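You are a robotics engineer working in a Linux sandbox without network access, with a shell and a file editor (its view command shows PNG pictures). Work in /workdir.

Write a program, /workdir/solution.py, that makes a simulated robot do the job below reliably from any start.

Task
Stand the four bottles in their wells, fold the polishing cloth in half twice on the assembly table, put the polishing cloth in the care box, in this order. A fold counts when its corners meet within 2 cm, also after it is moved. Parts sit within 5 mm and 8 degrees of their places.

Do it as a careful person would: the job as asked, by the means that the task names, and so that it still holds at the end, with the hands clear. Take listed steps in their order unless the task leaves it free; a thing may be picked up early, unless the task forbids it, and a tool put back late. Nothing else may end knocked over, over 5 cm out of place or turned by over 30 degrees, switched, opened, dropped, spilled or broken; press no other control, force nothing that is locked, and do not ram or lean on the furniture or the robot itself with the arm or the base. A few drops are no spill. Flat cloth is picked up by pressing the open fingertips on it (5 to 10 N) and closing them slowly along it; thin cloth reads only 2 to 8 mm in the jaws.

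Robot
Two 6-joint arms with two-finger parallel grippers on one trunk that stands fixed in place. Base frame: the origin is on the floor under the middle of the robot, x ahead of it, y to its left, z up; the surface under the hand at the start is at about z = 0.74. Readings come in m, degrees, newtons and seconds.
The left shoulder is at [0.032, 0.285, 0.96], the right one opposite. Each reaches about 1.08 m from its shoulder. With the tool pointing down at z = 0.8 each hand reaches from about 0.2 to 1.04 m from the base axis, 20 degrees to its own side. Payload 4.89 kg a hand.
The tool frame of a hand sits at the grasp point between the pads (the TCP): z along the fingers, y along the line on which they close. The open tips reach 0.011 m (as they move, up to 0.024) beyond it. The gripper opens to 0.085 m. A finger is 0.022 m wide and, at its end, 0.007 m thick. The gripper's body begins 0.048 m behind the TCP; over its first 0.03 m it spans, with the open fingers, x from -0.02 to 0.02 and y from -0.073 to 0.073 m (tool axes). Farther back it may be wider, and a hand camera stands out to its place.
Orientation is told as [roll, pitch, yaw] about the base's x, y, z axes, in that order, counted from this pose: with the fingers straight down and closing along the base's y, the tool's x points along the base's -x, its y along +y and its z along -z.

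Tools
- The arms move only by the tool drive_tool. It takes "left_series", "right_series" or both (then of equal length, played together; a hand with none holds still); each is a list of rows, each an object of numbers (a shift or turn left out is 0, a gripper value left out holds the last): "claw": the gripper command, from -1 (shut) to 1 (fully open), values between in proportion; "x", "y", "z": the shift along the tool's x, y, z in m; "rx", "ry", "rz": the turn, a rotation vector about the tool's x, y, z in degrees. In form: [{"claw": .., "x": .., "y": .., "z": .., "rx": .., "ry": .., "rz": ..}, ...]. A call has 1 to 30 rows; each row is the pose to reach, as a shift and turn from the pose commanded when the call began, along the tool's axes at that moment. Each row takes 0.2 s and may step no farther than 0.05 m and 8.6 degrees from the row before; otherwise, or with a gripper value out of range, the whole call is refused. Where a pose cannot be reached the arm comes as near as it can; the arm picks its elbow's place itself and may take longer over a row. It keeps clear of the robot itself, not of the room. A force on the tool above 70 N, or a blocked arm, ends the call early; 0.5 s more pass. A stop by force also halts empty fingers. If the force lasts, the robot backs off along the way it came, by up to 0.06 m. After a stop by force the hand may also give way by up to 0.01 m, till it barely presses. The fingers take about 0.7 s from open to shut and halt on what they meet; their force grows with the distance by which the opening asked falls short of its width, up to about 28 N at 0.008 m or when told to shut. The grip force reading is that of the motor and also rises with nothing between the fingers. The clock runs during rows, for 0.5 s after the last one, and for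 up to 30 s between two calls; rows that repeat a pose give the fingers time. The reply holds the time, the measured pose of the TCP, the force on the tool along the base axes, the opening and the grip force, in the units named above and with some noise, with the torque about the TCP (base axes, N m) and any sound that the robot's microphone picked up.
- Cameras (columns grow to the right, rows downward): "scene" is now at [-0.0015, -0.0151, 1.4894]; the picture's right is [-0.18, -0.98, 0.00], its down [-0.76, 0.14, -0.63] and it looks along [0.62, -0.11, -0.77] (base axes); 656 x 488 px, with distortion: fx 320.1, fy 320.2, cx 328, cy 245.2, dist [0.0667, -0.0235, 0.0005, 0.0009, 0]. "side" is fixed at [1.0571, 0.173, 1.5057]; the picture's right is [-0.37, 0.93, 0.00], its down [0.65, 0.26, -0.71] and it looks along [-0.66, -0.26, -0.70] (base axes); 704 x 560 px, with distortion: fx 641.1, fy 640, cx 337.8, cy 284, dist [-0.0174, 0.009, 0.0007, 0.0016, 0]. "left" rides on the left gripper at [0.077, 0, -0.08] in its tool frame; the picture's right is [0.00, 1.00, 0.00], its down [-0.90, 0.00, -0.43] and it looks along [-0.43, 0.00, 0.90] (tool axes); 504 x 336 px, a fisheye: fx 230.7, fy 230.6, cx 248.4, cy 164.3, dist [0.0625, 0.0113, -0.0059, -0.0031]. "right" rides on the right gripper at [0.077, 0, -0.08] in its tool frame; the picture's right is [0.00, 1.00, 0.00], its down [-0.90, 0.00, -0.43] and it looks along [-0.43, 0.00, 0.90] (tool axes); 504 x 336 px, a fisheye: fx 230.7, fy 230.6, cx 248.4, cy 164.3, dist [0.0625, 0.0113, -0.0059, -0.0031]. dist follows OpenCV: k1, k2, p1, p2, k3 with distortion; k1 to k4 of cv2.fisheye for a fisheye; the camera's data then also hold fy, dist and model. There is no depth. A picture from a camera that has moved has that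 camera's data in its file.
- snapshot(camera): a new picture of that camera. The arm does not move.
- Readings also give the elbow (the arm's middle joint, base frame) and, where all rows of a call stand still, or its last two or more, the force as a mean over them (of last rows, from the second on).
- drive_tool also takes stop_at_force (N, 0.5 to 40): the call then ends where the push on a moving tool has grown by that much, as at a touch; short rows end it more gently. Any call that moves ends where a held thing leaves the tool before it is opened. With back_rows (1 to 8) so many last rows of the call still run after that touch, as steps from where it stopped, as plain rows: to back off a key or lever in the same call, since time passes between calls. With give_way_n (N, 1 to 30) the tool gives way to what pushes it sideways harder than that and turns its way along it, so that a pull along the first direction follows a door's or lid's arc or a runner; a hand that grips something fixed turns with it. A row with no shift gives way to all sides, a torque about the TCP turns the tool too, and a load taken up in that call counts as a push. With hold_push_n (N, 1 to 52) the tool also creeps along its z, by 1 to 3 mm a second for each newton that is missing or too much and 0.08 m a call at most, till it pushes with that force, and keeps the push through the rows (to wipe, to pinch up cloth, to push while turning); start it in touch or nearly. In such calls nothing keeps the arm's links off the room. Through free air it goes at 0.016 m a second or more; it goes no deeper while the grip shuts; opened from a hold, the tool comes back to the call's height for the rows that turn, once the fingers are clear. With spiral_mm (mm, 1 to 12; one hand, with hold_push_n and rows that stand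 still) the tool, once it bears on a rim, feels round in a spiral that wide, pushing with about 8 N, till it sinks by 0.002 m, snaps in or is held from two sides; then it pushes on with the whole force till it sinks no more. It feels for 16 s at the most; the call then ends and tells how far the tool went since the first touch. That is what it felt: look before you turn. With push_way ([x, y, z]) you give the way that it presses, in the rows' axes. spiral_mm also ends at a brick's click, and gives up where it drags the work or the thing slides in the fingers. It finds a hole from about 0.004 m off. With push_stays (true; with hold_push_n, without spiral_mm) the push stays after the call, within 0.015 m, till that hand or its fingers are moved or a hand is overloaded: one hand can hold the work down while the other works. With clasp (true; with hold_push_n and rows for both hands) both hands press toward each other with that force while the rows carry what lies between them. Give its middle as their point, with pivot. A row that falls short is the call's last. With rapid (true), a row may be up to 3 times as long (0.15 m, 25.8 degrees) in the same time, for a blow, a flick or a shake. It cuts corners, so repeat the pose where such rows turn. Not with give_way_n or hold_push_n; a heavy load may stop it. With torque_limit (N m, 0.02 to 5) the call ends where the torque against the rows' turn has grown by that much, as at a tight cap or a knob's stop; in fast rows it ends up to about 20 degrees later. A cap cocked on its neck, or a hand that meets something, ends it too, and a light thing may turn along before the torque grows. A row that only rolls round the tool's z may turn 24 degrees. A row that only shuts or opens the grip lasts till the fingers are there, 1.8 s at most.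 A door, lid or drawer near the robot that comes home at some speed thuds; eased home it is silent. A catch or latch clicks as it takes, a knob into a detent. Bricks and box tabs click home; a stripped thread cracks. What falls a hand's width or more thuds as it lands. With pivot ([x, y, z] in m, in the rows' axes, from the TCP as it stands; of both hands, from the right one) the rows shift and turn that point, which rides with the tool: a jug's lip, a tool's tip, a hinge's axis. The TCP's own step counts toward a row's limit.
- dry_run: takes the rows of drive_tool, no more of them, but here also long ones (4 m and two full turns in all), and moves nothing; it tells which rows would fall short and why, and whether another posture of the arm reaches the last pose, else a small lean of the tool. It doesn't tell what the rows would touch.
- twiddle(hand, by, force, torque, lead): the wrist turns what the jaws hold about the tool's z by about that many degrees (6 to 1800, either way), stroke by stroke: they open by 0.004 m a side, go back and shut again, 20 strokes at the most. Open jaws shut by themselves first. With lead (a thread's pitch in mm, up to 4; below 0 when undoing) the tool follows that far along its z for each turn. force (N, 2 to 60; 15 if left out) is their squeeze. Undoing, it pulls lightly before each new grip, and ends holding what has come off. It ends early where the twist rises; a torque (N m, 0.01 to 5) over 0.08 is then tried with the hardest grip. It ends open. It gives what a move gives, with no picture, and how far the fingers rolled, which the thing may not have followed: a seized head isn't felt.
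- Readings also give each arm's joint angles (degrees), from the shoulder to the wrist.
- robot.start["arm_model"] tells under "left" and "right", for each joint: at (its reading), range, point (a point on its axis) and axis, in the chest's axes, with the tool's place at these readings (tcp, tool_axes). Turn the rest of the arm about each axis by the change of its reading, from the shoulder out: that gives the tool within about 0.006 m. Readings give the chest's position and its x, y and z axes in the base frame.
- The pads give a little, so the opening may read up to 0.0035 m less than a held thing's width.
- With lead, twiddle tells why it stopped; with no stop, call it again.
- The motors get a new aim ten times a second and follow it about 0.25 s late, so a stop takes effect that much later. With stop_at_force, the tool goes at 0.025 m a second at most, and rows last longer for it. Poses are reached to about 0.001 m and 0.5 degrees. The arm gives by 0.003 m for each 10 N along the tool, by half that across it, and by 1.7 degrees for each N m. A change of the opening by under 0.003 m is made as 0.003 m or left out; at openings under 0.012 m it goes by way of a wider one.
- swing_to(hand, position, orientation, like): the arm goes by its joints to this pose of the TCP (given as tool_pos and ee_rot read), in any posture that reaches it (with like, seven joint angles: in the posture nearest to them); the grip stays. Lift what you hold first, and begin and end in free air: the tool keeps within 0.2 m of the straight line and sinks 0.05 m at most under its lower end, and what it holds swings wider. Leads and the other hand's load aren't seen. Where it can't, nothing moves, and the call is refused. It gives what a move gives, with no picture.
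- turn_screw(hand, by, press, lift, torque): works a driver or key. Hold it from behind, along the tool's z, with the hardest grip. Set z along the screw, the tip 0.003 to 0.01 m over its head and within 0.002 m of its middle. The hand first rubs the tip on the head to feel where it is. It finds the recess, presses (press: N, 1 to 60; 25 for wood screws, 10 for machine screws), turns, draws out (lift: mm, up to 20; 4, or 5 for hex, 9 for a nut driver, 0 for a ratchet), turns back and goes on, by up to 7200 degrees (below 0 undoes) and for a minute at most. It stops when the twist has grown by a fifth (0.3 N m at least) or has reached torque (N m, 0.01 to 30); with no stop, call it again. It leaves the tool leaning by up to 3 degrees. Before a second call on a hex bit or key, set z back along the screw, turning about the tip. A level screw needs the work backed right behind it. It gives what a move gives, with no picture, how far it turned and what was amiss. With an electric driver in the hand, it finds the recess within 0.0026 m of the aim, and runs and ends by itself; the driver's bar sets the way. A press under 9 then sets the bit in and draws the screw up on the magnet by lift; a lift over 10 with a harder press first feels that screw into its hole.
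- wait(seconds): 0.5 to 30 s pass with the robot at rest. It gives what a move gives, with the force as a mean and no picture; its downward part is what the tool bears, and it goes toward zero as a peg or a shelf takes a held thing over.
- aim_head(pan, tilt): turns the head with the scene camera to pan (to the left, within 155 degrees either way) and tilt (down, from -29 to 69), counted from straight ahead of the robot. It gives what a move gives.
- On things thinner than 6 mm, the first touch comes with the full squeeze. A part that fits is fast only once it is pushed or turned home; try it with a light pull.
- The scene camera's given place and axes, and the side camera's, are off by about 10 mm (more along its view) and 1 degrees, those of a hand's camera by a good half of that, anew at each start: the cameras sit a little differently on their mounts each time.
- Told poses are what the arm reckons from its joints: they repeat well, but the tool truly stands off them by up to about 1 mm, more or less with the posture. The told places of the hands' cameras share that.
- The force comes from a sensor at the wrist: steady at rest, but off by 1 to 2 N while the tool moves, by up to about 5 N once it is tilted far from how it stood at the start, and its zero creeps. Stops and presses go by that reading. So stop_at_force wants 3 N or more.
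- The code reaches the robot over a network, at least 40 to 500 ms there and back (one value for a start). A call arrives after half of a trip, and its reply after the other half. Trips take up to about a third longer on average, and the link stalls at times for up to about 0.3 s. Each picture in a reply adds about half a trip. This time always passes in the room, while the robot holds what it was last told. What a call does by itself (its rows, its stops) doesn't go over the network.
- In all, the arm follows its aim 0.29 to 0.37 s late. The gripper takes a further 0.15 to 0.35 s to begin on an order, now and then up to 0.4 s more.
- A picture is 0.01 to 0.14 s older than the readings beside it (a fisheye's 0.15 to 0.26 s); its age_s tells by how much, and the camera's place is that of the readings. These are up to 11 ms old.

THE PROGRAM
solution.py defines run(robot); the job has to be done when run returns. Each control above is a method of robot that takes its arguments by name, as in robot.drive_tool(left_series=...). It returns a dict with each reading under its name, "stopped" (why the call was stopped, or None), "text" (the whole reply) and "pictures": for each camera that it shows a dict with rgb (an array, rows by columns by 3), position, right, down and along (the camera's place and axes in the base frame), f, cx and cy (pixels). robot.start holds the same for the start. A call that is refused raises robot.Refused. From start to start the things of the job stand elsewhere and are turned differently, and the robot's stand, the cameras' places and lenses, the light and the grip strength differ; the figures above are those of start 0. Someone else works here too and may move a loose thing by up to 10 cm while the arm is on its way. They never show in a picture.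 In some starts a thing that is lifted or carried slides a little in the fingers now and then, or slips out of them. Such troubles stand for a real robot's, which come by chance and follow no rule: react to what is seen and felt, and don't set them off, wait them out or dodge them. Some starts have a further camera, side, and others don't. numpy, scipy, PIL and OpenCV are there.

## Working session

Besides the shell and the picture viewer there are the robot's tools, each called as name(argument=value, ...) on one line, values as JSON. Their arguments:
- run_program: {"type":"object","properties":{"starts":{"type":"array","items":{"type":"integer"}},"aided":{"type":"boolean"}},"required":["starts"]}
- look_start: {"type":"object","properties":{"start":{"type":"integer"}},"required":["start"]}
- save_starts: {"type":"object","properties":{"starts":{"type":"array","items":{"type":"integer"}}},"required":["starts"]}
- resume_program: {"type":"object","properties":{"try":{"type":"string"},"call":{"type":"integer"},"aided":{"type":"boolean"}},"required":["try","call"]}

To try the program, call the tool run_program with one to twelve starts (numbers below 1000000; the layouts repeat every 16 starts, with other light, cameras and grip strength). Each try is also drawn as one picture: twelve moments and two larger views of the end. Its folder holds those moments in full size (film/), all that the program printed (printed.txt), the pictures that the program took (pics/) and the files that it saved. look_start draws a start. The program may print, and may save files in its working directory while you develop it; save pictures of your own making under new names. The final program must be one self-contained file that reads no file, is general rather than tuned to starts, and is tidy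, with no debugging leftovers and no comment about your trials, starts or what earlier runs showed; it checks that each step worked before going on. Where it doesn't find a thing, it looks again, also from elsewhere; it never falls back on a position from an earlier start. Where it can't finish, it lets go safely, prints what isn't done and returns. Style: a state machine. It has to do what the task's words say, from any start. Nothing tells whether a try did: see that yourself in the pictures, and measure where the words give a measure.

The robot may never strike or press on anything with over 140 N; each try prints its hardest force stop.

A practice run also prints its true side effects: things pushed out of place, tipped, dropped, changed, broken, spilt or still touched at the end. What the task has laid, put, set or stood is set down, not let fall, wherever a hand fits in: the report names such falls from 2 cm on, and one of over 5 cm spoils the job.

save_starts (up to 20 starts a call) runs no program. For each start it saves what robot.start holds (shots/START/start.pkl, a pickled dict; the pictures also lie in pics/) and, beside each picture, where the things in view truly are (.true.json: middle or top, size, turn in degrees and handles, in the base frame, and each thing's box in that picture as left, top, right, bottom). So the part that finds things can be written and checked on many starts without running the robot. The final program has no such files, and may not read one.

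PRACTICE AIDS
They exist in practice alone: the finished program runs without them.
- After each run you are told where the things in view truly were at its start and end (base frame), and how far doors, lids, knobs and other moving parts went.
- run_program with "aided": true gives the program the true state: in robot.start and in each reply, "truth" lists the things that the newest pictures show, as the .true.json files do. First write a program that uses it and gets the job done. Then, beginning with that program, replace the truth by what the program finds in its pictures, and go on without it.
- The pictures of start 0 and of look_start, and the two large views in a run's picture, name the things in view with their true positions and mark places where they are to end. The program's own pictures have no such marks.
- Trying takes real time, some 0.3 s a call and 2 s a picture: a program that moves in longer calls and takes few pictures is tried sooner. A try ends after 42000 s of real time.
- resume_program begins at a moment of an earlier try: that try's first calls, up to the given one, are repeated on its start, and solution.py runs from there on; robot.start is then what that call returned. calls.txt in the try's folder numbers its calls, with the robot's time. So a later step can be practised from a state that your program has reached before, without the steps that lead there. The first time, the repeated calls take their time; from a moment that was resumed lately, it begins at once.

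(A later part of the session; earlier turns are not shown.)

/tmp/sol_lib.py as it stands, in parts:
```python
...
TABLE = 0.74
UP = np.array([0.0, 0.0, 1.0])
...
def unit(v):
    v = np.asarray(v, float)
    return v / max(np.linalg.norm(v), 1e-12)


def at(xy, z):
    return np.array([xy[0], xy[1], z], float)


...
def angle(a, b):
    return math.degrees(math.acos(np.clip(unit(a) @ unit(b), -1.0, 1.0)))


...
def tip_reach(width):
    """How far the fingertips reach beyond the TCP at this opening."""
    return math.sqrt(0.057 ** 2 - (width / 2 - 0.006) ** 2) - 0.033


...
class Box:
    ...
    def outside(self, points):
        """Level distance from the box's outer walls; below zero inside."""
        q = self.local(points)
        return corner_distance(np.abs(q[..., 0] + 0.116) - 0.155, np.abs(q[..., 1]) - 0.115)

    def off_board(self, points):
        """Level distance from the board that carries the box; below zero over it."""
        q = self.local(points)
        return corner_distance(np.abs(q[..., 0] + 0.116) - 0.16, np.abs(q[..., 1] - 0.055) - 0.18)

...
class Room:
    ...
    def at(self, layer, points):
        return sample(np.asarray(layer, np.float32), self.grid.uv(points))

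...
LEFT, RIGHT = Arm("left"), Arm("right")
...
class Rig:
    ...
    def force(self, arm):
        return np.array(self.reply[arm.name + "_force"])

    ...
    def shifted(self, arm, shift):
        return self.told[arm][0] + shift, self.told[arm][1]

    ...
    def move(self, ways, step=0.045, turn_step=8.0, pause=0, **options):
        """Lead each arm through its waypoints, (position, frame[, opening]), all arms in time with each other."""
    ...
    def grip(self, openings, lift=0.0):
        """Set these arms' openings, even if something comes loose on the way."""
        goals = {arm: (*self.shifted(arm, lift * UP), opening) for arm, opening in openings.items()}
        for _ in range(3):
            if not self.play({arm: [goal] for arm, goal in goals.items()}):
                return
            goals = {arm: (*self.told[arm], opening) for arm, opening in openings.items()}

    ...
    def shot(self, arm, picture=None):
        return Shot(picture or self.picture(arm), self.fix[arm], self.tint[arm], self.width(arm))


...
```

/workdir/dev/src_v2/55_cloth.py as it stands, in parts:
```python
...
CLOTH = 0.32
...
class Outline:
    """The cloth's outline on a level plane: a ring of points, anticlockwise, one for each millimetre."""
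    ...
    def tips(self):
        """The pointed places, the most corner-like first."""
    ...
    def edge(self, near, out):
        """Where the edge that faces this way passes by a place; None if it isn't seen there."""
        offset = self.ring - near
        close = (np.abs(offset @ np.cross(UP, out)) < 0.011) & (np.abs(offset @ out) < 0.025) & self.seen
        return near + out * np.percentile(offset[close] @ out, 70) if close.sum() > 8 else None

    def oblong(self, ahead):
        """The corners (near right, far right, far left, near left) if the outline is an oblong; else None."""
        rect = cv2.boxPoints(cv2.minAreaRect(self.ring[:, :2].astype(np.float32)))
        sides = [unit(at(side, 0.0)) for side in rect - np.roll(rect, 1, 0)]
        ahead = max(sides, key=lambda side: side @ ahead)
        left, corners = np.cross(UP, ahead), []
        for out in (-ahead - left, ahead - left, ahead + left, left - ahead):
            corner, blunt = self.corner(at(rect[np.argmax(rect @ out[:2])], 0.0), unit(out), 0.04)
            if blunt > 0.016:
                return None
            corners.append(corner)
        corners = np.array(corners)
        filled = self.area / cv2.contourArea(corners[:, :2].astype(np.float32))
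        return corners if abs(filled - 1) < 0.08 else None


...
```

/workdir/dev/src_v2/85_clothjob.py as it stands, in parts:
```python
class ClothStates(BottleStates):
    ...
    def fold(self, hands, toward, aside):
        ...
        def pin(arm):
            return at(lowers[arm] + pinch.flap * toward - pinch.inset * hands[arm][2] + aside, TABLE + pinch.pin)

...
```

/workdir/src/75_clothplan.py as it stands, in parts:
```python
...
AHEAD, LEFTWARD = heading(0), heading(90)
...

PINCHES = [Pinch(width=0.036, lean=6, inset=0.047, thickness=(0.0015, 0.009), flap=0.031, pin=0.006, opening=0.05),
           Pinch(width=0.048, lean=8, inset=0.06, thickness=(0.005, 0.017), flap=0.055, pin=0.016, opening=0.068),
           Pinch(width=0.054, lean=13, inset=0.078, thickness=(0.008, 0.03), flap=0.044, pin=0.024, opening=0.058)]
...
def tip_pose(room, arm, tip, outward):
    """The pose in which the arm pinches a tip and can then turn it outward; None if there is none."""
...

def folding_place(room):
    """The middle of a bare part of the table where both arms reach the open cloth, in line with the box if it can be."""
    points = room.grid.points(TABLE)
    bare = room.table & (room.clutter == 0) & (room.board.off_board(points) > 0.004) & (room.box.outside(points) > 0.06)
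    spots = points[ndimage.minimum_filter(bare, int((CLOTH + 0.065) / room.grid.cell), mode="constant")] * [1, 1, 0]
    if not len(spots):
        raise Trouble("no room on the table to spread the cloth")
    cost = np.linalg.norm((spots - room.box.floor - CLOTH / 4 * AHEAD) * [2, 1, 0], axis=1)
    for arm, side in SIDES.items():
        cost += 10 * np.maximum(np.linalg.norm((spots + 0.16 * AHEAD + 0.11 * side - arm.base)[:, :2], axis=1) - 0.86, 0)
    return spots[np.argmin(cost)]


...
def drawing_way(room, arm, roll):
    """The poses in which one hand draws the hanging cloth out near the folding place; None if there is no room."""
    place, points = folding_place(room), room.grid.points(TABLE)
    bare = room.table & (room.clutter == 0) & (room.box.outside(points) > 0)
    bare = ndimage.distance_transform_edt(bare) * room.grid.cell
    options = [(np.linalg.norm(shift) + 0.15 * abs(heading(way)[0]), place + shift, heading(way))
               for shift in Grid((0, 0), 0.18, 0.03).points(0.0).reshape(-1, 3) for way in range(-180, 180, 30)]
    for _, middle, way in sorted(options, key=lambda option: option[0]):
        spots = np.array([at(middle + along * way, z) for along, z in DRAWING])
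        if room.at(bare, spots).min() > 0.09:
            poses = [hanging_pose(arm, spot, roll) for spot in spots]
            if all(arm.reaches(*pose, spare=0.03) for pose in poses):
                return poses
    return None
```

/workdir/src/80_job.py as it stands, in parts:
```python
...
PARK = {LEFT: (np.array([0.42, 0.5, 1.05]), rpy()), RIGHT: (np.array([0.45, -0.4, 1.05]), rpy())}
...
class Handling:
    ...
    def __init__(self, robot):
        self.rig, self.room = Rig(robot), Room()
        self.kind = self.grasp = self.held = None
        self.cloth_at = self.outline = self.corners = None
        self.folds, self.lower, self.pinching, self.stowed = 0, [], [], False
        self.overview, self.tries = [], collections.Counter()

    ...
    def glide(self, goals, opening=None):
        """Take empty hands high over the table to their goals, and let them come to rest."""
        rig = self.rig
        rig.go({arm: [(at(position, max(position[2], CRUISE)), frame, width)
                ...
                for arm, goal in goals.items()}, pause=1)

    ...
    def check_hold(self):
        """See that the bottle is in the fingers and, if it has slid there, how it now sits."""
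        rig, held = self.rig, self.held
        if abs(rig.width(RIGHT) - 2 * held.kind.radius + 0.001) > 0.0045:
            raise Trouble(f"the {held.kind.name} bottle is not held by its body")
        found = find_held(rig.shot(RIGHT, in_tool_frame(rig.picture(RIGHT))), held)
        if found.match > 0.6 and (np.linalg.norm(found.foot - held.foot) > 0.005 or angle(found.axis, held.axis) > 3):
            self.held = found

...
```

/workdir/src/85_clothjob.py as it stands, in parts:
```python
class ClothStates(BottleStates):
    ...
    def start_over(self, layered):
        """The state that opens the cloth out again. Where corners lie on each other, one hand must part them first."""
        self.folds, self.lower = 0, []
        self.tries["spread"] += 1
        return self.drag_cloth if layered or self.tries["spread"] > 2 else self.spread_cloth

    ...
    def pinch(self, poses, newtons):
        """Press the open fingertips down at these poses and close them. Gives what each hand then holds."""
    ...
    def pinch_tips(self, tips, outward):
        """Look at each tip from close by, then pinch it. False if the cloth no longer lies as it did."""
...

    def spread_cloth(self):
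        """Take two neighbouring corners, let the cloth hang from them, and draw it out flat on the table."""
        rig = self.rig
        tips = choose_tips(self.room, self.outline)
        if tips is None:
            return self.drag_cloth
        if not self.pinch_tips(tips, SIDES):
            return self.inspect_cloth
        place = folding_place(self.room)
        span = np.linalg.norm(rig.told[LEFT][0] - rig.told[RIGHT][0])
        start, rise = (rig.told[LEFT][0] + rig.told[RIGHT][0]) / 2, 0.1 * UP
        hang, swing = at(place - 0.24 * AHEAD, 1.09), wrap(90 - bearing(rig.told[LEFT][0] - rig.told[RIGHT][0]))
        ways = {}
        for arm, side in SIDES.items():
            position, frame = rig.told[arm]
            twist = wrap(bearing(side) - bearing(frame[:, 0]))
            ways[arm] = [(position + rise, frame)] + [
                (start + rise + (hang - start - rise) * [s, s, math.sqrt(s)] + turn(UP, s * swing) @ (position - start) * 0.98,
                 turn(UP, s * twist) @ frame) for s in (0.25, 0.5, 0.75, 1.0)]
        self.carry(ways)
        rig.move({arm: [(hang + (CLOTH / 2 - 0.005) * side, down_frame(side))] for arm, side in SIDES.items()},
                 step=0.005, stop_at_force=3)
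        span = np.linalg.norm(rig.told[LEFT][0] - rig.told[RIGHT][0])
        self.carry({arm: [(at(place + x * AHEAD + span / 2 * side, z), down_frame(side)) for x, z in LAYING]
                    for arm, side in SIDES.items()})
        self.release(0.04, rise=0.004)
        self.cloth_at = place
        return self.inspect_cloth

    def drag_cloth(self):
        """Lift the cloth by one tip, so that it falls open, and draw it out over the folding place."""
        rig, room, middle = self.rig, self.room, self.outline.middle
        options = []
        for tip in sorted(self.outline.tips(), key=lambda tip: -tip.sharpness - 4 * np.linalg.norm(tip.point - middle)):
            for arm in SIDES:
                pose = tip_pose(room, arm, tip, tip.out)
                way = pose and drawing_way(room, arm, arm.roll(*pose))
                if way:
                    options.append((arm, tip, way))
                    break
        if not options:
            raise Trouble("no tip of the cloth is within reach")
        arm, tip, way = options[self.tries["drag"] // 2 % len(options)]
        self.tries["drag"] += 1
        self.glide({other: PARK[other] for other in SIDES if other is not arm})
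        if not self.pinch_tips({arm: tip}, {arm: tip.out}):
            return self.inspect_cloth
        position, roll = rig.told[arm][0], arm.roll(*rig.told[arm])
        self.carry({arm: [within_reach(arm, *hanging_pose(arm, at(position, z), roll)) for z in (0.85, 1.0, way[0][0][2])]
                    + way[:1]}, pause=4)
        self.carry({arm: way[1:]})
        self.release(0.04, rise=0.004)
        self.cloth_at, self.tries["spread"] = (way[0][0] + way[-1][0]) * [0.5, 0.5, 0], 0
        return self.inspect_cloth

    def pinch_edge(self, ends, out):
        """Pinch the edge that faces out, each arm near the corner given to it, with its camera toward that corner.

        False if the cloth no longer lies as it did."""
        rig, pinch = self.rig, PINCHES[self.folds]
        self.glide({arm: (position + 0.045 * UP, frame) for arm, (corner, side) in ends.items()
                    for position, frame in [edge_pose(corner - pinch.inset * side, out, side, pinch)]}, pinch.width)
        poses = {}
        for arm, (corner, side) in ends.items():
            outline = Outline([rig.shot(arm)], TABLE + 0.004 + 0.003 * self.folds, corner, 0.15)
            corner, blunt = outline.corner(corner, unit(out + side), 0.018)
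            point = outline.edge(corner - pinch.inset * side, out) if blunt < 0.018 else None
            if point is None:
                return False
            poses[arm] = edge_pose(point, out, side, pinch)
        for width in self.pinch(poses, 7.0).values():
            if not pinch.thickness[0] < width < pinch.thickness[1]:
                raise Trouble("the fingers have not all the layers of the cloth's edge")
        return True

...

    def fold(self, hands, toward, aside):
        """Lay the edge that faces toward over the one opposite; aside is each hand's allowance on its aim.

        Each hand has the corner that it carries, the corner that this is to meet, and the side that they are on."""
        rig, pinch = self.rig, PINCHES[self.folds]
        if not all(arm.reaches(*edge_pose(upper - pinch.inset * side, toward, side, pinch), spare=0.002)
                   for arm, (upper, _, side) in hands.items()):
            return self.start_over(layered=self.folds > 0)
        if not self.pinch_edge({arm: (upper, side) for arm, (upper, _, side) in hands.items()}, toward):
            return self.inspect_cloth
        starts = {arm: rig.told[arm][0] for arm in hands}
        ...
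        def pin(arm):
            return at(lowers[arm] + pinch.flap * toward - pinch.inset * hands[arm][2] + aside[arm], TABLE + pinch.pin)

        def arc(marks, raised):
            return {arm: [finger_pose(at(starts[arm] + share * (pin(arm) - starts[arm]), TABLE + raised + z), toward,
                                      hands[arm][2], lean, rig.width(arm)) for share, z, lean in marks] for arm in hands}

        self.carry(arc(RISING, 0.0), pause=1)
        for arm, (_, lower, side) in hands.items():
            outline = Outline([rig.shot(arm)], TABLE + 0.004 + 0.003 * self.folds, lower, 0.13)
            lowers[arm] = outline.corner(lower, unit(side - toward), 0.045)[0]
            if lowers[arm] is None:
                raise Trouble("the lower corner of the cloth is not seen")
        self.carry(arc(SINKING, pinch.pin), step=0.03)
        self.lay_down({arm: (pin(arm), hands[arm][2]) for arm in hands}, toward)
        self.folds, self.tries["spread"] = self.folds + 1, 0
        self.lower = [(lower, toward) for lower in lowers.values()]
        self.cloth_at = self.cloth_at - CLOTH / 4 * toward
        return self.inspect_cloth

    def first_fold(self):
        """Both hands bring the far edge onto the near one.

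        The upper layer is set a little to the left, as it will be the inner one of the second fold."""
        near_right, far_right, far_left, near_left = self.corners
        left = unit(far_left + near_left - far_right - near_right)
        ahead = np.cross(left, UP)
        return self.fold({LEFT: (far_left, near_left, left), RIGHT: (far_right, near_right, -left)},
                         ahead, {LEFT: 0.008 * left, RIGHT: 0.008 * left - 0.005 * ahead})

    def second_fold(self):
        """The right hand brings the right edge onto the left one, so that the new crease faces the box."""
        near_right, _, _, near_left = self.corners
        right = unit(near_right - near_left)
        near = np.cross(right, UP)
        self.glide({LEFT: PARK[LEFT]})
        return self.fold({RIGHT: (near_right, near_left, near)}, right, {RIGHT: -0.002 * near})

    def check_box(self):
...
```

```bash
cd /workdir && cat src/50_box.py; cat dev/hooks.py dev/nobottles.py dev/harness.py dev/st0.py dev/e11.py dev/e14.py dev/e15.py dev/p.py
```

```text
# ---------------------------------------------------------------- the care box and the room

BOARD_TOP, BOX_FLOOR, BLOCK_TOP, BOX_RIM = TABLE + 0.012, TABLE + 0.016, TABLE + 0.043, TABLE + 0.057
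BOX_HALF_WIDTH = 0.112
# Each well's place along the block, from the block's middle, and its radius.
WELLS = {"filler": (-0.0857, 0.0154), "polish": (-0.0358, 0.0184),
         "cleaner": (0.0221, 0.0264), "sealer": (0.0821, 0.0219)}


class Box:
    """The care box. Its origin is the middle of the well block; x runs from the open floor toward the block."""

    def __init__(self, origin, yaw):
        self.origin, self.yaw, self.axes = at(origin, 0.0), yaw, turn(UP, yaw)

    def point(self, x, y, z):
        return self.origin + self.axes @ np.array([x, y, z])

    def local(self, points):
        return (points - self.origin) @ self.axes

    def well(self, kind, z=BOX_FLOOR):
        return self.point(0.0, WELLS[kind.name][0], z)

    @property
    def floor(self):
        return self.point(-0.152, 0.0, BOX_FLOOR)

    def outside(self, points):
        """Level distance from the box's outer walls; below zero inside."""
        q = self.local(points)
        return corner_distance(np.abs(q[..., 0] + 0.116) - 0.155, np.abs(q[..., 1]) - 0.115)

    def off_board(self, points):
        """Level distance from the board that carries the box; below zero over it."""
        q = self.local(points)
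        return corner_distance(np.abs(q[..., 0] + 0.116) - 0.16, np.abs(q[..., 1] - 0.055) - 0.18)

    def distance(self, points):
        q, side, z = self.local(points), self.outside(points), points[..., 2]
        return np.minimum.reduce([
            corner_distance(np.abs(side + 0.0015) - 0.0015, z - BOX_RIM), corner_distance(side, z - BOX_FLOOR),
            corner_distance(np.abs(q[..., 0]) - 0.036, np.abs(q[..., 1]) - BOX_HALF_WIDTH, z - BLOCK_TOP)])

    def holds(self, bottle):
        """Whether the bottle stands in its own well."""
        off = bottle.foot - self.well(bottle.kind)
        return bottle.tilt < 8 and np.hypot(*off[:2]) < 0.006 and abs(off[2]) < 0.009


def find_box(shots, bottles=()):
    """Search the shots for the dark block, and for the cardboard floor on one side of it."""
    grid = Grid((0.65, -0.2), (0.42, 0.6), 0.004)
    slate, seen = level_map(shots, "slate", grid, BLOCK_TOP, bottles)
    card, _ = level_map(shots, "card", grid, BOX_FLOOR, bottles)
    dark = ((2 * slate - 1) * seen).astype(np.float32)
    offsets = Grid((0, 0), 0.14, grid.cell).points(0.0)
    floor = Grid((-0.152, 0), 0.09, 0.01).points(0.0)
    best, box = 0.45, None
    for yaw in range(-90, 90, 3):
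        q = offsets @ turn(UP, yaw)
        edge = corner_distance(np.abs(q[..., 0]) - 0.036, np.abs(q[..., 1]) - BOX_HALF_WIDTH)
        pattern = np.where(edge < 0, 1.0, np.where(edge < 0.016, -1.0, 0.0))
        for y, radius in WELLS.values():
            pattern[np.hypot(q[..., 0], np.abs(q[..., 1]) - abs(y)) < radius] = 0.0
        fit = cv2.filter2D(dark, -1, (pattern / np.abs(pattern).sum()).astype(np.float32),
                           borderType=cv2.BORDER_CONSTANT)
        _, value, _, uv = cv2.minMaxLoc(fit)
        for way in (yaw, wrap(yaw + 180)):
            guess = Box(grid.xy(uv), way)
            total = value + 0.5 * (sample(card, grid.uv(guess.origin + floor @ guess.axes.T)).mean() - 0.7)
            if total > best:
                best, box = total, guess
    return box


def refine_box(shots, guess, kinds, bottles=(), spans=(5.0, 3.0, 2.0)):
    """Fit the rims of these empty wells. Gives the box and the share of the seen rims that it explains."""
    ring = np.array([heading(a) for a in range(0, 360, 8)])
    rims = np.vstack([ring * WELLS[k.name][1] + [0, WELLS[k.name][0], BLOCK_TOP] for k in kinds])
    outs = np.vstack([ring] * len(kinds))
    spread = np.array([0.01, 0.01, 0.002 if len(shots) > 1 else 0.0002, 3.0 if len(kinds) > 1 else 0.1])
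    images = [np.where(shot.known * ~silhouette_mask(shot.lens, bottles) > 0,
                       shot.rgb @ np.float32([-0.6, 0.3, 1.0]), np.float32(np.nan)) for shot in shots]

    def placed(y, points):
        return guess.origin + y[:3] + points @ turn(UP, guess.yaw + y[3]).T

    x, share = np.zeros(4), 0.0
    for span in spans:
        marks, seen = [], 0
        for shot, image in zip(shots, images):
            uv = shot.lens.project(placed(x, rims))
            out = shot.lens.project(placed(x, rims + 1e-4 * outs)) - uv
            out /= np.linalg.norm(out, axis=1)[:, None]
            offset, strength = find_edges(image, uv, out, span)
            seen += np.isfinite(sample(image, uv[:, None] + out[:, None] * [[-span - 1], [span + 1]], np.nan)).all(1).sum()
            good = strength > 0.3
            marks.append((shot.lens, rims[good], (uv + offset[:, None] * out)[good], out[good]))

        def misfit(y):
            return np.concatenate([((lens.project(placed(y, points)) - edge) * out).sum(1)
                                   for lens, points, edge, out in marks if len(points)] + [y / spread])

        fit = least_squares(misfit, x, loss="cauchy", f_scale=0.5, x_scale=spread, max_nfev=30)
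        x, share = fit.x, (np.abs(fit.fun[:-4]) < 0.8).sum() / max(seen, 25)
    return Box(guess.origin + x[:3], guess.yaw + x[3]), share


def disc(radius, cell):
    size = 2 * int(round(radius / cell)) + 1
    return cv2.getStructuringElement(cv2.MORPH_ELLIPSE, (size, size))


def largest_part(mask):
    labels, count = ndimage.label(mask)
    return labels == 1 + np.argmax(np.bincount(labels.ravel())[1:]) if count else mask


class Room:
    """What is known of the table and the things on it."""

    def __init__(self):
        self.grid = Grid((0.7, 0.0), (0.5, 0.85), 0.005)
        self.box, self.board, self.bottles = None, None, {}
        self.table = np.zeros(self.grid.shape, bool)
        self.clutter = np.zeros(self.grid.shape, np.float32)
        self.cloth = np.zeros(self.grid.shape, np.float32)

    def others(self, kind):
        return [bottle for bottle in self.bottles.values() if bottle.kind is not kind]

    def map_table(self, shots):
        """Where the table is, and where things lie on it that are no part of the job."""
        grid, bottles = self.grid, list(self.bottles.values())
        wood, seen = level_map(shots, "wood", grid, TABLE, bottles)
        bare = cv2.morphologyEx((cv2.blur(wood, (3, 3)) > 0.6).astype(np.uint8), cv2.MORPH_OPEN, disc(0.02, grid.cell))
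        bare = largest_part((bare > 0) | (self.box.outside(grid.points(TABLE)) < 0))
        table = np.zeros(grid.shape, np.uint8)
        cv2.fillConvexPoly(table, cv2.convexHull(np.argwhere(bare)[:, ::-1].astype(np.int32)), 1)
        self.table |= table > 0
        familiar = sum(level_map(shots, name, grid, TABLE, bottles)[0] for name in ("brown", "green"))
        strange = self.table & seen & (familiar < 0.3) & (self.box.outside(grid.points(TABLE)) > 0.02)
        strange = cv2.morphologyEx(strange.astype(np.uint8), cv2.MORPH_OPEN, disc(0.015, grid.cell))
        self.clutter = self._mound(strange > 0, 0.15, 2.5)

    def map_cloth(self, shots):
        green, seen = level_map(shots, "green", self.grid, TABLE + 0.005, list(self.bottles.values()))
        outline = cv2.morphologyEx(np.where(seen, green > 0.7, self.cloth > 0.015).astype(np.uint8),
                                   cv2.MORPH_OPEN, disc(0.005, self.grid.cell))
        self.cloth = self._mound(largest_part((outline > 0) & self.table), 0.085, 1.3)

    def cloth_middle(self):
        cells = np.argwhere(self.cloth > 0)
        return at(self.grid.xy(cells.mean(0)[::-1]), 0.0) if len(cells) * self.grid.cell ** 2 > 0.004 else None

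    def _mound(self, outline, top, slope):
        inward = ndimage.distance_transform_edt(outline) * self.grid.cell
        return (np.minimum(0.012 + slope * inward, top) * outline).astype(np.float32)

    def support(self, points):
        """The height at which a place rests things; nan well off the table."""
        near = ndimage.maximum_filter(self.table, 5)
        z = np.where(self.board.off_board(points) < 0, BOARD_TOP, TABLE)
        z = np.where(self.box.outside(points) < 0, BOX_FLOOR, z)
        reachable = np.linalg.norm((points - RIGHT.base)[..., :2], axis=-1) < 1.05
        return np.where((self.at(near, points) > 0.5) & reachable, z, np.nan)

    def can_rest(self, bottle):
        """Whether a bottle could be in this pose: neither afloat nor sunk into something."""
        lowest = bottle.place(bottle.kind.body)[:, 2].min()
        ceiling = BOX_RIM if self.box.outside(bottle.middle) < 0.03 else BOARD_TOP + self.at(self.cloth, bottle.middle)
        return TABLE - 0.012 < lowest < ceiling + 0.012 and self.box.distance(bottle.middle) > -0.002

    def at(self, layer, points):
        return sample(np.asarray(layer, np.float32), self.grid.uv(points))

    def over(self, layer, points):
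        """How far the points are above a mound."""
        height = self.at(layer, points)
        return np.where(height > 0.004, 0.7 * (points[..., 2] - TABLE - height), 1.0)

    def distance(self, points, skip=None):
        """Signed distance from all that is hard, but for the table and the bottle of the kind skip."""
        parts = [corner_distance(self.board.off_board(points), points[..., 2] - BOARD_TOP),
                 self.box.distance(points), self.over(self.clutter, points)]
        return np.minimum.reduce(parts + [bottle.distance(points) for bottle in self.others(skip)])


# ======== dev hooks
import pickle, time, traceback
np.set_printoptions(precision=4, suppress=True, linewidth=250)
_N = [0]; _CALLS = [0]
def _truth(rig, name):
    for t in rig.reply.get('truth', []) or []:
        if t['name'].startswith(name): return t
class _Spy:
    def __init__(s, r): s.r = r; s.start = r.start; s.Refused = r.Refused
    def __getattr__(s, n):
        f = getattr(s.r, n)
        def g(**k):
            _CALLS[0] += 1; return f(**k)
        return g
_init = Rig.__init__
Rig.__init__ = lambda self, robot: _init(self, _Spy(robot))
def _picture(self, arm):
    r = self.robot.snapshot(camera=arm.name); p = r['pictures'][arm.name]; _N[0] += 1
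    if r.get('truth') is not None: self.reply['truth'] = r['truth']
    pickle.dump((p, r.get('truth'), {k: v for k, v in self.reply.items() if k not in ('pictures', 'arm_model')}, {a.name: f for a, f in self.fix.items()}, {a.name: f for a, f in self.tint.items()}), open('p%03d_%s.pkl' % (_N[0], arm.name), 'wb'))
    return p
Rig.picture = _picture
def _hands(rig, arms): return ' '.join('%s(%.0f %.0f %.0f)F(%.1f %.1f %.1f)w%.1f' % (a.name[0], *((rig.pose(a)[0] - [0, 0, .74]) * 1000), *rig.force(a), rig.width(a) * 1000) for a in arms)
_play = Rig.play
_VERB = [False]
def _dplay(self, steps, **o):
    s = _play(self, steps, **o)
    if s or o or _VERB[0]: print('      play', o, _hands(self, steps), (s or '')[:70])
    return s
Rig.play = _dplay
def _cloth(rig):
    t = _truth(rig, 'polishing cloth')
    if not t: return ''
    c = np.array(t['own_corners'])
    return 'CLOTH %s open %.2f top %.3f' % (' '.join('(%.0f %.0f %.0f)' % tuple((p - [0, 0, 0.74]) * 1000) for p in c), t['lies_open'], t['top_z'])
def _rel(job, tag=''):
    t = _truth(job.rig, 'polishing cloth')
    if not t: return
    c = np.array(t['own_corners']) * 1000
    half = max(np.linalg.norm((c[a] - c[b])[:2]) for a in range(4) for b in range(a)) > 120
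    pairs = [(a, b) for a in range(4) for b in range(4) if a != b and np.linalg.norm((c[a] - c[b])[:2]) < 120 and (c[a, 2], a) > (c[b, 2], b)]
    low = np.argsort(c[:, 2])
    show = sorted(pairs, key=lambda p: -c[p[0], 1]) if half else [(a, low[0]) for a in low[:0:-1]]
    print('  ==', tag, *['c%d-c%d %s' % (a, b, (c[a] - c[b]).round()) for a, b in show], 'max %.0f' % max([0] + [np.linalg.norm((c[a] - c[b])[:2]) for a, b in pairs]), _cloth(job.rig))
_T0 = time.time()
_FOUND = [None]; _fh = find_held
def find_held(v, g):
    _FOUND[0] = _fh(v, g); return _FOUND[0]
def _wrap(cls, name, state):
    f = getattr(cls, name)
    @functools.wraps(f)
    def g(self, *a, **k):
        if state: print('[%5.0f real, t %5.1f, call %d, pic %d] %s %s' % (time.time() - _T0, self.rig.reply['time_s'], _CALLS[0], _N[0], name, self.kind.name if self.kind and 'bottle' in name else ''), flush=True)
        _VERB[0] = name in ('pinch', 'lay_down')
        try: r = f(self, *a, **k)
        finally:
            _VERB[0] = False
            if name == 'lay_down': _rel(self)
            if name in ('pinch', 'carry', 'release'): print('    %s call %d pic %d' % (name, _CALLS[0], _N[0]), _hands(self.rig, self.pinching), _cloth(self.rig))
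        if name == 'look_over_table':
            print('   box', self.room.box.origin, '%.1f' % self.room.box.yaw, *['| %s %s t%.0f m%.2f' % (n, b.middle, b.tilt, b.match) for n, b in self.room.bottles.items()])
        if name == 'choose_bottle' and r.__name__ == 'take_bottle': print('   ', self.kind.name, 'slant', self.grasp.slant, 'merit %.3f w %.3f' % (self.grasp.merit, self.grasp.width), self.grasp.pose[0], to_rpy(self.grasp.pose[1]).round())
        if name == 'check_hold':
            t = _truth(self.rig, self.kind.name + ' bottle'); b = from_tool(self.held, self.rig.pose(RIGHT)); fd = _FOUND[0]
            print('    hold pic %d' % _N[0], 'found-planned', ((fd.foot - self.grasp.held.foot) * 1000).round(1), '%.1f deg m%.2f' % (angle(fd.axis, self.grasp.held.axis), fd.match), 'ADOPTED' if fd is self.held else '', 'w %.4f' % self.rig.width(RIGHT), ('err', ((b.middle - t['centre']) * 1000).round(1), t['tilt'], round(b.tilt, 1)) if t else '')
        if name == 'check_well': print('     m%.2f' % self.room.bottles[self.kind.name].match)
        if name == 'lies_in_box': print('    rect', (np.array(cv2.minAreaRect(self.outline.ring[:, :2].astype(np.float32))[1]) * 1000).round(), 'area %.4f outside %.4f' % (self.outline.area, self.room.box.outside(self.outline.ring).max()), r); _rel(self, 'box')
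        if name == 'inspect_cloth':
            print('    seen', None if self.corners is None else (' '.join('(%.0f %.0f)' % tuple(p[:2] * 1000) for p in self.corners), (sides_of(self.corners) * 1000).round()), 'area %.4f' % self.outline.area, _cloth(self.rig))
        if name == 'fold': print('    lower', [(c[:2] * 1000).round() for c, _ in self.lower])
        return r
    setattr(cls, name, g)
_HELP = ['check_hold', 'lower_into_well', 'pinch', 'carry', 'release', 'lay_down', 'fold', 'look_at_cloth', 'look_over_table', 'lies_in_box', 'look_into_box']
for _n in {n for c in Job.__mro__ if c not in (object, Handling) for n, v in vars(c).items() if callable(v) and not n.startswith('_') and v.__code__.co_argcount == 1} | set(_HELP):
    _wrap(Job, _n, _n not in _HELP)
MOST_TROUBLES = 3
Job.choose_bottle = lambda self: self.find_cloth
Job.bottles_stand = lambda self, shot: True


# ======== quick harness for resumed cloth states (aided)
def setup(robot, folds=0):
    job = Job(robot); rig, room = job.rig, job.room
    rig.rest(); rig.told = {arm: rig.pose(arm) for arm in (LEFT, RIGHT)}
    job.cloth_at = at(_truth(rig, 'polishing cloth')['centre'], 0)
    job.glide({arm: within_reach(arm, at(job.cloth_at + 0.1 * side, 0.99), down_frame(side)) for arm, side in SIDES.items()}, OPEN)
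    for arm in SIDES:
        p = rig.picture(arm); rig.fix[arm] = calibrate_mount(p); rig.tint[arm] = TINT[arm.name]
    room.box = room.board = Box(BOX, 0.0); room.table[:] = True; job.folds = folds
    return job
def cl(job, tag): print('  %-6s' % tag, ' '.join('%s(%.0f %.0f %.0f)w%.1f' % (a.name[0], *((job.rig.pose(a)[0] - [0, 0, .74]) * 1000), job.rig.width(a) * 1000) for a in job.pinching), _cloth(job.rig)[6:])
def tilted(tip, toward, side, lean):
    frame = turn(np.cross(UP, toward), lean) @ down_frame(side)
    return tip - 0.024 * frame[:, 2], frame
TINT={'left': [0.06561098992824554, -0.16331490874290466], 'right': [0.09298286586999893, -0.19735872745513916]}
BOX=(0.686,-0.335)

FOLDS = 0; STOP = ['second_fold']
def run(robot):
    job = setup(robot, FOLDS); job.fold_is_true = lambda f: True
    state = job.inspect_cloth
    while state is not None and state.__name__ not in STOP + ['spread_cloth']: state = state()
def view_pose(corner, out, side, back, aside, height, lean):
    frame = turn(np.cross(UP, out), lean) @ down_frame(out)
    return at(corner + back * out + aside * side, TABLE + height) - frame @ CAMERA_AT, frame
VIEWS = [(0, 0, 0.15, 0), (0.11, 0, 0.1, 20), (0.12, 0.0, 0.07, 40), (0.11, 0.05, 0.07, 40)]
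def views(job, ends, out, vs=None):
    for v in vs or VIEWS:
        goals = {arm: view_pose(c, out, s, *v) for arm, (c, s) in ends.items()}
        ok = all(arm.reaches(*g) for arm, g in goals.items())
        print('   view', v, ok, 'pic', _N[0] + 1)
        if not ok: continue
        job.rig.move({arm: [(*g, OPEN)] for arm, g in goals.items()}, pause=2)
        for arm in goals: job.rig.picture(arm)
def run(robot):
    job = setup(robot, 2); rig = job.rig; _rel(job, 'before')
    c = at(np.mean(_truth(rig, 'polishing cloth')['own_corners'], 0), 0)
    job.glide({LEFT: PARK[LEFT]}); job.glide({RIGHT: view_pose(c, -AHEAD, LEFTWARD, *VIEWS[0])})
    views(job, {RIGHT: (c, LEFTWARD)}, -AHEAD)
    job.glide({RIGHT: PARK[RIGHT]}); job.glide({LEFT: view_pose(c, LEFTWARD, -AHEAD, *VIEWS[1])})
    views(job, {LEFT: (c, -AHEAD)}, LEFTWARD, VIEWS[1:])
    d = unit(LEFTWARD - AHEAD)
    job.glide({LEFT: view_pose(c, d, -AHEAD, *VIEWS[1])})
    views(job, {LEFT: (c, -AHEAD)}, d, VIEWS[1:3]); _rel(job, 'after')
def top_pinch(job, arm, inset, width, newtons, across=True):
    rig = job.rig; C = np.array(_truth(rig, 'polishing cloth')['own_corners']); c = C[np.argmax(C[:, 2])]
    out = unit(LEFTWARD - AHEAD); frame = down_frame(out if across else turn(UP, -90) @ out)
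    spot = at(c - inset * out, TABLE + 0.045 + tip_reach(width))
    job.glide({arm: (spot, frame)}, width)
    rig.move({arm: [(spot - 0.05 * UP, frame)]}, step=0.004, stop_at_force=3)
    for _ in range(3):
        f = rig.force(arm)[2]
        rig.move({arm: [rig.shifted(arm, np.clip((f - newtons) / 1000, -0.003, 0.003) * UP)]}, pause=1); print('  press', _hands(rig, [arm]))
        if abs(rig.force(arm)[2] - newtons) < 0.5: break
    job.pinching = [arm]; rig.grip({arm: 0.0}, lift=tip_reach(0) - tip_reach(width)); cl(job, 'shut')
    rig.go({arm: [rig.shifted(arm, 0.06 * UP)]}); cl(job, 'lift')
def draw(job, arm):
    rig = job.rig; position, roll = rig.told[arm][0], arm.roll(*rig.told[arm])
    way = drawing_way(job.room, arm, roll); print('way', way[0][0], way[-1][0])
    job.carry({arm: [within_reach(arm, *hanging_pose(arm, at(position, z), roll)) for z in (0.85, 1.0, way[0][0][2])] + way[:1]}, pause=4)
    job.carry({arm: way[1:]}); job.release(0.04, rise=0.004)
    job.cloth_at = (way[0][0] + way[-1][0]) * [0.5, 0.5, 0]
def real_table(job):
    P = job.room.grid.points(TABLE); job.room.table = (abs(P[..., 0] - 0.76) < 0.39) & (abs(P[..., 1] + 0.14) < 0.75)
def run(robot):
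    job = setup(robot, 2); real_table(job); _rel(job, 'before'); job.glide({RIGHT: PARK[RIGHT]}); PROG(job)
def _claim():
    import glob, os
    for f in sorted(glob.glob('/workdir/dev/queue/*.q')):
        try: os.rename(f, f + '.done')
        except OSError: continue
        s = open(f + '.done').read(); print('QUEUE', os.path.basename(f), time.strftime('%H:%M:%S')); exec(s, globals()); return
    raise SystemExit('no queue')
_run = run
def run(robot):
    _claim(); _run(robot); print('END', time.strftime('%H:%M:%S'))
```

```bash
cd /workdir && rm -rf dev/src_v3 && cp -r src dev/src_v3 && python3 - <<'E'
import re
def sub(path, a, b):
    s = open(path).read(); assert s.count(a) == 1, (path, a, s.count(a)); open(path, 'w').write(s.replace(a, b))
P='src/75_clothplan.py'
sub(P, 'flap=0.031, pin=0.006', 'flap=0.030, pin=0.006')
sub(P, 'flap=0.055, pin=0.016', 'flap=0.060, pin=0.016')
sub(P, '''    place, points = folding_place(room), room.grid.points(TABLE)
    bare = room.table & (room.clutter == 0) & (room.box.outside(points) > 0)
    bare = ndimage.distance_transform_edt(bare) * room.grid.cell
''', '''    place, bare = folding_place(room), ndimage.distance_transform_edt(bare_table(room)) * room.grid.cell
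''')
sub(P, '''        if room.at(bare, spots).min() > 0.09:
''', '''        if room.at(bare, np.vstack([spots, spots[-1] + 0.04 * way])).min() > 0.09:
''')
sub(P, '''def folding_place(room):
    """The middle of a bare part of the table where both arms reach the open cloth, in line with the box if it can be."""
    points = room.grid.points(TABLE)
    bare = room.table & (room.clutter == 0) & (room.board.off_board(points) > 0.004) & (room.box.outside(points) > 0.06)
    spots = points[ndimage.minimum_filter(bare, int((CLOTH + 0.065) / room.grid.cell), mode="constant")] * [1, 1, 0]
''', '''def bare_table(room):
    points = room.grid.points(TABLE)
    return room.table & (room.clutter == 0) & (room.board.off_board(points) > 0.004) & (room.box.outside(points) > 0.06)


def folding_place(room):
    """The middle of a bare part of the table where both arms reach the open cloth, in line with the box if it can be."""
    roomy = ndimage.minimum_filter(bare_table(room), int((CLOTH + 0.065) / room.grid.cell), mode="constant")
    spots = room.grid.points(0.0)[roomy]
''')
P='src/55_cloth.py'
sub(P, '''    def oblong(self, ahead):''', '''    def square(self, near, a, b):
        """Where the edges that face a and b would meet, whatever steps the layers make at the corner itself."""
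        edges = [self.edge(near - 0.035 * other, out) for out, other in ((a, b), (b, a))]
        if edges[0] is None or edges[1] is None:
            return None
        return near + a * ((edges[0] - near) @ a) + b * ((edges[1] - near) @ b)

    def oblong(self, ahead):''')
P='src/85_clothjob.py'
sub(P, '''        self.folds, self.lower = 0, []
        self.tries["spread"] += 1
''', '''        self.folds, self.lower, self.layered = 0, [], layered
        self.tries["spread"] += 1
''')
sub(P, '''        for tip in sorted(self.outline.tips(), key=lambda tip: -tip.sharpness - 4 * np.linalg.norm(tip.point - middle)):
''', '''        loose = self.layered * (LEFTWARD - AHEAD)
        for tip in sorted(self.outline.tips(),
                          key=lambda tip: -tip.sharpness - 4 * np.linalg.norm(tip.point - middle) - tip.out @ loose):
''')
sub(P, '''        if not self.pinch_tips({arm: tip}, {arm: tip.out}):
            return self.inspect_cloth
''', '''        if self.layered:
            self.pinch_top_layer(arm, tip)
        elif not self.pinch_tips({arm: tip}, {arm: tip.out}):
            return self.inspect_cloth
''')
sub(P, '''    def spread_cloth(self):''', '''    def pinch_top_layer(self, arm, tip):
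        """Pinch up the top layer alone, a little way in from a tip, with a light touch."""
        rig, width = self.rig, 0.03
        frame = tip_pose(self.room, arm, tip, tip.out)[1]
        self.glide({arm: (at(tip.point - 0.035 * tip.out, TABLE + 0.06 + tip_reach(width)), frame)}, width)
        idle = rig.force(arm)[2]
        rig.move({arm: [rig.shifted(arm, -0.063 * UP)]}, step=0.004, stop_at_force=3)
        for _ in range(4):
            excess = rig.force(arm)[2] - idle - 2.0
            if abs(excess) < 0.5:
                break
            rig.move({arm: [rig.shifted(arm, np.clip(excess / 1000, -0.003, 0.003) * UP)]}, pause=1)
        self.pinching = [arm]
        rig.grip({arm: 0.0}, lift=tip_reach(0.0) - tip_reach(width))

    def spread_cloth(self):''')
sub(P, '''            outline = Outline([rig.shot(arm)], TABLE + 0.004 + 0.003 * self.folds, corner, 0.15)
            corner, blunt = outline.corner(corner, unit(out + side), 0.018)
            point = outline.edge(corner - pinch.inset * side, out) if blunt < 0.018 else None
''', '''            outline, corner = self.find_corner(arm, corner, out, side, 0.018)
            point = None if corner is None else outline.edge(corner - pinch.inset * side, out)
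''')
sub(P, '''    def pinch_edge(self, ends, out):''', '''    def find_corner(self, arm, near, a, b, reach):
        """The outline that this hand sees, and in it the corner of the edges that face a and b, or None."""
        outline = Outline([self.rig.shot(arm)], TABLE + 0.004 + 0.003 * self.folds, near, 0.15)
        corner, blunt = outline.corner(near, unit(a + b), reach)
        if blunt > 0.022:
            return outline, None
        return outline, outline.square(corner, a, b) if self.folds else corner

    def pinch_edge(self, ends, out):''')
sub(P, '''            outline = Outline([rig.shot(arm)], TABLE + 0.004 + 0.003 * self.folds, lower, 0.13)
            lowers[arm] = outline.corner(lower, unit(side - toward), 0.045)[0]
''', '''            lowers[arm] = self.find_corner(arm, lower, -toward, side, 0.045)[1]
''')
sub(P, '''    def fold(self, hands, toward, aside):
        """Lay the edge that faces toward over the one opposite; aside is each hand's allowance on its aim.
''', '''    def fold(self, hands, toward, aside=0.0):
        """Lay the edge that faces toward over the one opposite; aside is an allowance on the aim.
''')
sub(P, '+ aside[arm], TABLE', '+ aside, TABLE')
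sub(P, '''        ahead = np.cross(left, UP)
        return self.fold({LEFT: (far_left, near_left, left), RIGHT: (far_right, near_right, -left)},
                         ahead, {LEFT: 0.008 * left, RIGHT: 0.008 * left - 0.005 * ahead})
''', '''        return self.fold({LEFT: (far_left, near_left, left), RIGHT: (far_right, near_right, -left)},
                         np.cross(left, UP), 0.0095 * left)
''')
sub(P, '''        near = np.cross(right, UP)
        self.glide({LEFT: PARK[LEFT]})
        return self.fold({RIGHT: (near_right, near_left, near)}, right, {RIGHT: -0.002 * near})
''', '''        self.glide({LEFT: PARK[LEFT]})
        return self.fold({RIGHT: (near_right, near_left, np.cross(right, UP))}, right)
''')
P='src/80_job.py'
sub(P, 'self.folds, self.lower, self.pinching, self.stowed = 0, [], [], False', 'self.folds, self.lower, self.pinching, self.layered, self.stowed = 0, [], [], False, False')
sub(P, '> 0.005 or angle(found.axis, held.axis) > 3)', '> 0.008 or angle(found.axis, held.axis) > 5)')
E
ls dev runs | head -150; cat dev/e12.py dev/e13.py 2>/dev/null | head -120
```

```text
dev:
base.py
build.sh
data.py
e1.py
e10.py
e11.py
e12.py
e13.py
e14.py
e15.py
e3.py
exp1.py
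exp10.py
exp11.py
exp12.py
exp2.py
exp3.py
exp4.py
exp5.py
exp6.py
exp7.py
exp8.py
exp9.py
fingerba.py
harness.py
hooks.py
mont.py
nobottles.py
p.py
queue
sol_015.py
src_v1
src_v2
src_v3
st0.py
t_bottles.py
t_cloth0.py
t_cloth1.py
t_cloth2.py
t_cloth3.py
t_held.py
t_ob.py
t_plan.py
t_reach.py
t_room.py
vc.py
vw.py
vz.py
wellba.py

runs:
002_start0
003_start0
003_start2
004_start0
005_start0
006_start0
007_start0
008_start0
009_start0
010_start0
011_start0
012_start0
013_start17
013_start19
013_start20
013_start21
013_start22
013_start23
013_start26
013_start27
013_start28
013_start29
013_start30
013_start31
014_start0
014_start1
015_start0
016_start0
017_start0
018_start0
019_start0
020_start0
021_start0
022_start0
023_start0
024_start0
025_start0
026_start0
027_start0
028_start0
029_start0
030_start0
031_start0
032_start0
033_start0
034_start0
035_start0
036_start0
037_start0
038_start0
039_start0
040_start0
041_start0
042_start0
043_start0
044_start0
045_start0
046_start0
047_start0
048_start0
049_start0
050_start0
051_start33
052_start0
053_start0
def corners(rig): return np.array(_truth(rig, 'polishing cloth')['own_corners'])
def run(robot):
    job = Job(robot); rig = job.rig; job.folds = 2; box = Box(BOX, 0.0)
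    rig.rest(); rig.told = {arm: rig.pose(arm) for arm in (LEFT, RIGHT)}; _rel(job, 'before')
    c = corners(rig); top = c[np.argmax(c[:, 2])]
    frame = down_frame(heading(P['cam']))
    def pose(p, z): return at(p, BOX_FLOOR + z + 0.024), frame
    spot = top + [P['back'][0], -P['back'][1], 0]
    rig.go({RIGHT: [(*pose(spot, 0.09), 0.0), pose(spot, 0.04)]}, pause=2); f0 = rig.force(RIGHT)
    rig.go({RIGHT: [pose(spot, P['z'])]}, step=0.008, pause=2); print((rig.force(RIGHT) - f0).round(1), end=''); _rel(job, 'pressed')
    for gx, gy, step in P['path']:
        goal = at([spot[0] if gx is None else BOX[0] - 0.268 + gx + P['back'][0], BOX[1] + 0.112 - gy - P['back'][1]], 0)
        rig.go({RIGHT: [pose(goal, P['z'])]}, step=step, pause=2); print((rig.force(RIGHT) - f0).round(1), end=''); _rel(job, 'slid %s %s' % (gx, gy))
    rig.go({RIGHT: [pose(goal, 0.1)]}, pause=2); _rel(job, 'up'); rig.picture(RIGHT)
def corners(rig): return np.array(_truth(rig, 'polishing cloth')['own_corners'])
def nudge(job, out, side, floor, depths, w=0.02, inset=0.025, lean=0, z=0.002):
    rig = job.rig; c = corners(rig)
    edge = out * ((c @ out).max() + 0.0025) + side * ((c @ side).mean() - inset)
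    frame = turn(np.cross(UP, out), lean) @ down_frame(out)
    def pose(d, h): return at(edge - d * out, floor + h) - tip_reach(w) * frame[:, 2] + 0.011 * frame[:, 0], frame
    job.glide({RIGHT: pose(-0.006, 0.07)}, w)
    rig.go({RIGHT: [pose(-0.006, z + 0.01), pose(-0.006, z)]}, step=0.02)
    for d in depths:
        rig.go({RIGHT: [pose(d, z)]}, step=0.004); _rel(job, 'nudge %s' % d)
    rig.go({RIGHT: [pose(d - 0.008, z), pose(d - 0.008, 0.07)]}, pause=2); _rel(job, 'up'); rig.picture(RIGHT)
def drag(job, back, z, gaps):
    rig = job.rig; c = corners(rig); top = c[np.argmax(c[:, 2])]; frame = down_frame(-AHEAD)
    def pose(p, z): return at(p, BOX_FLOOR + z + 0.024), frame
    spot = top + [back[0], -back[1], 0]
    job.glide({RIGHT: pose(spot, 0.06)}, 0.0)
    rig.go({RIGHT: [pose(spot, 0.035)]}); rig.go({RIGHT: [pose(spot, z)]}, step=0.008)
    for gy in gaps:
        goal = at([spot[0], BOX[1] + 0.112 - gy - back[1]], 0)
        rig.go({RIGHT: [pose(goal, z)]}, step=0.008); _rel(job, 'slid %s' % gy)
    rig.go({RIGHT: [pose(goal, 0.1)]}, pause=2); _rel(job, 'up'); rig.picture(RIGHT)
def run(robot):
    job = Job(robot); rig = job.rig; job.folds = 2
    rig.rest(); rig.told = {arm: rig.pose(arm) for arm in (LEFT, RIGHT)}; _rel(job, 'before')
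    PROG(job)
```

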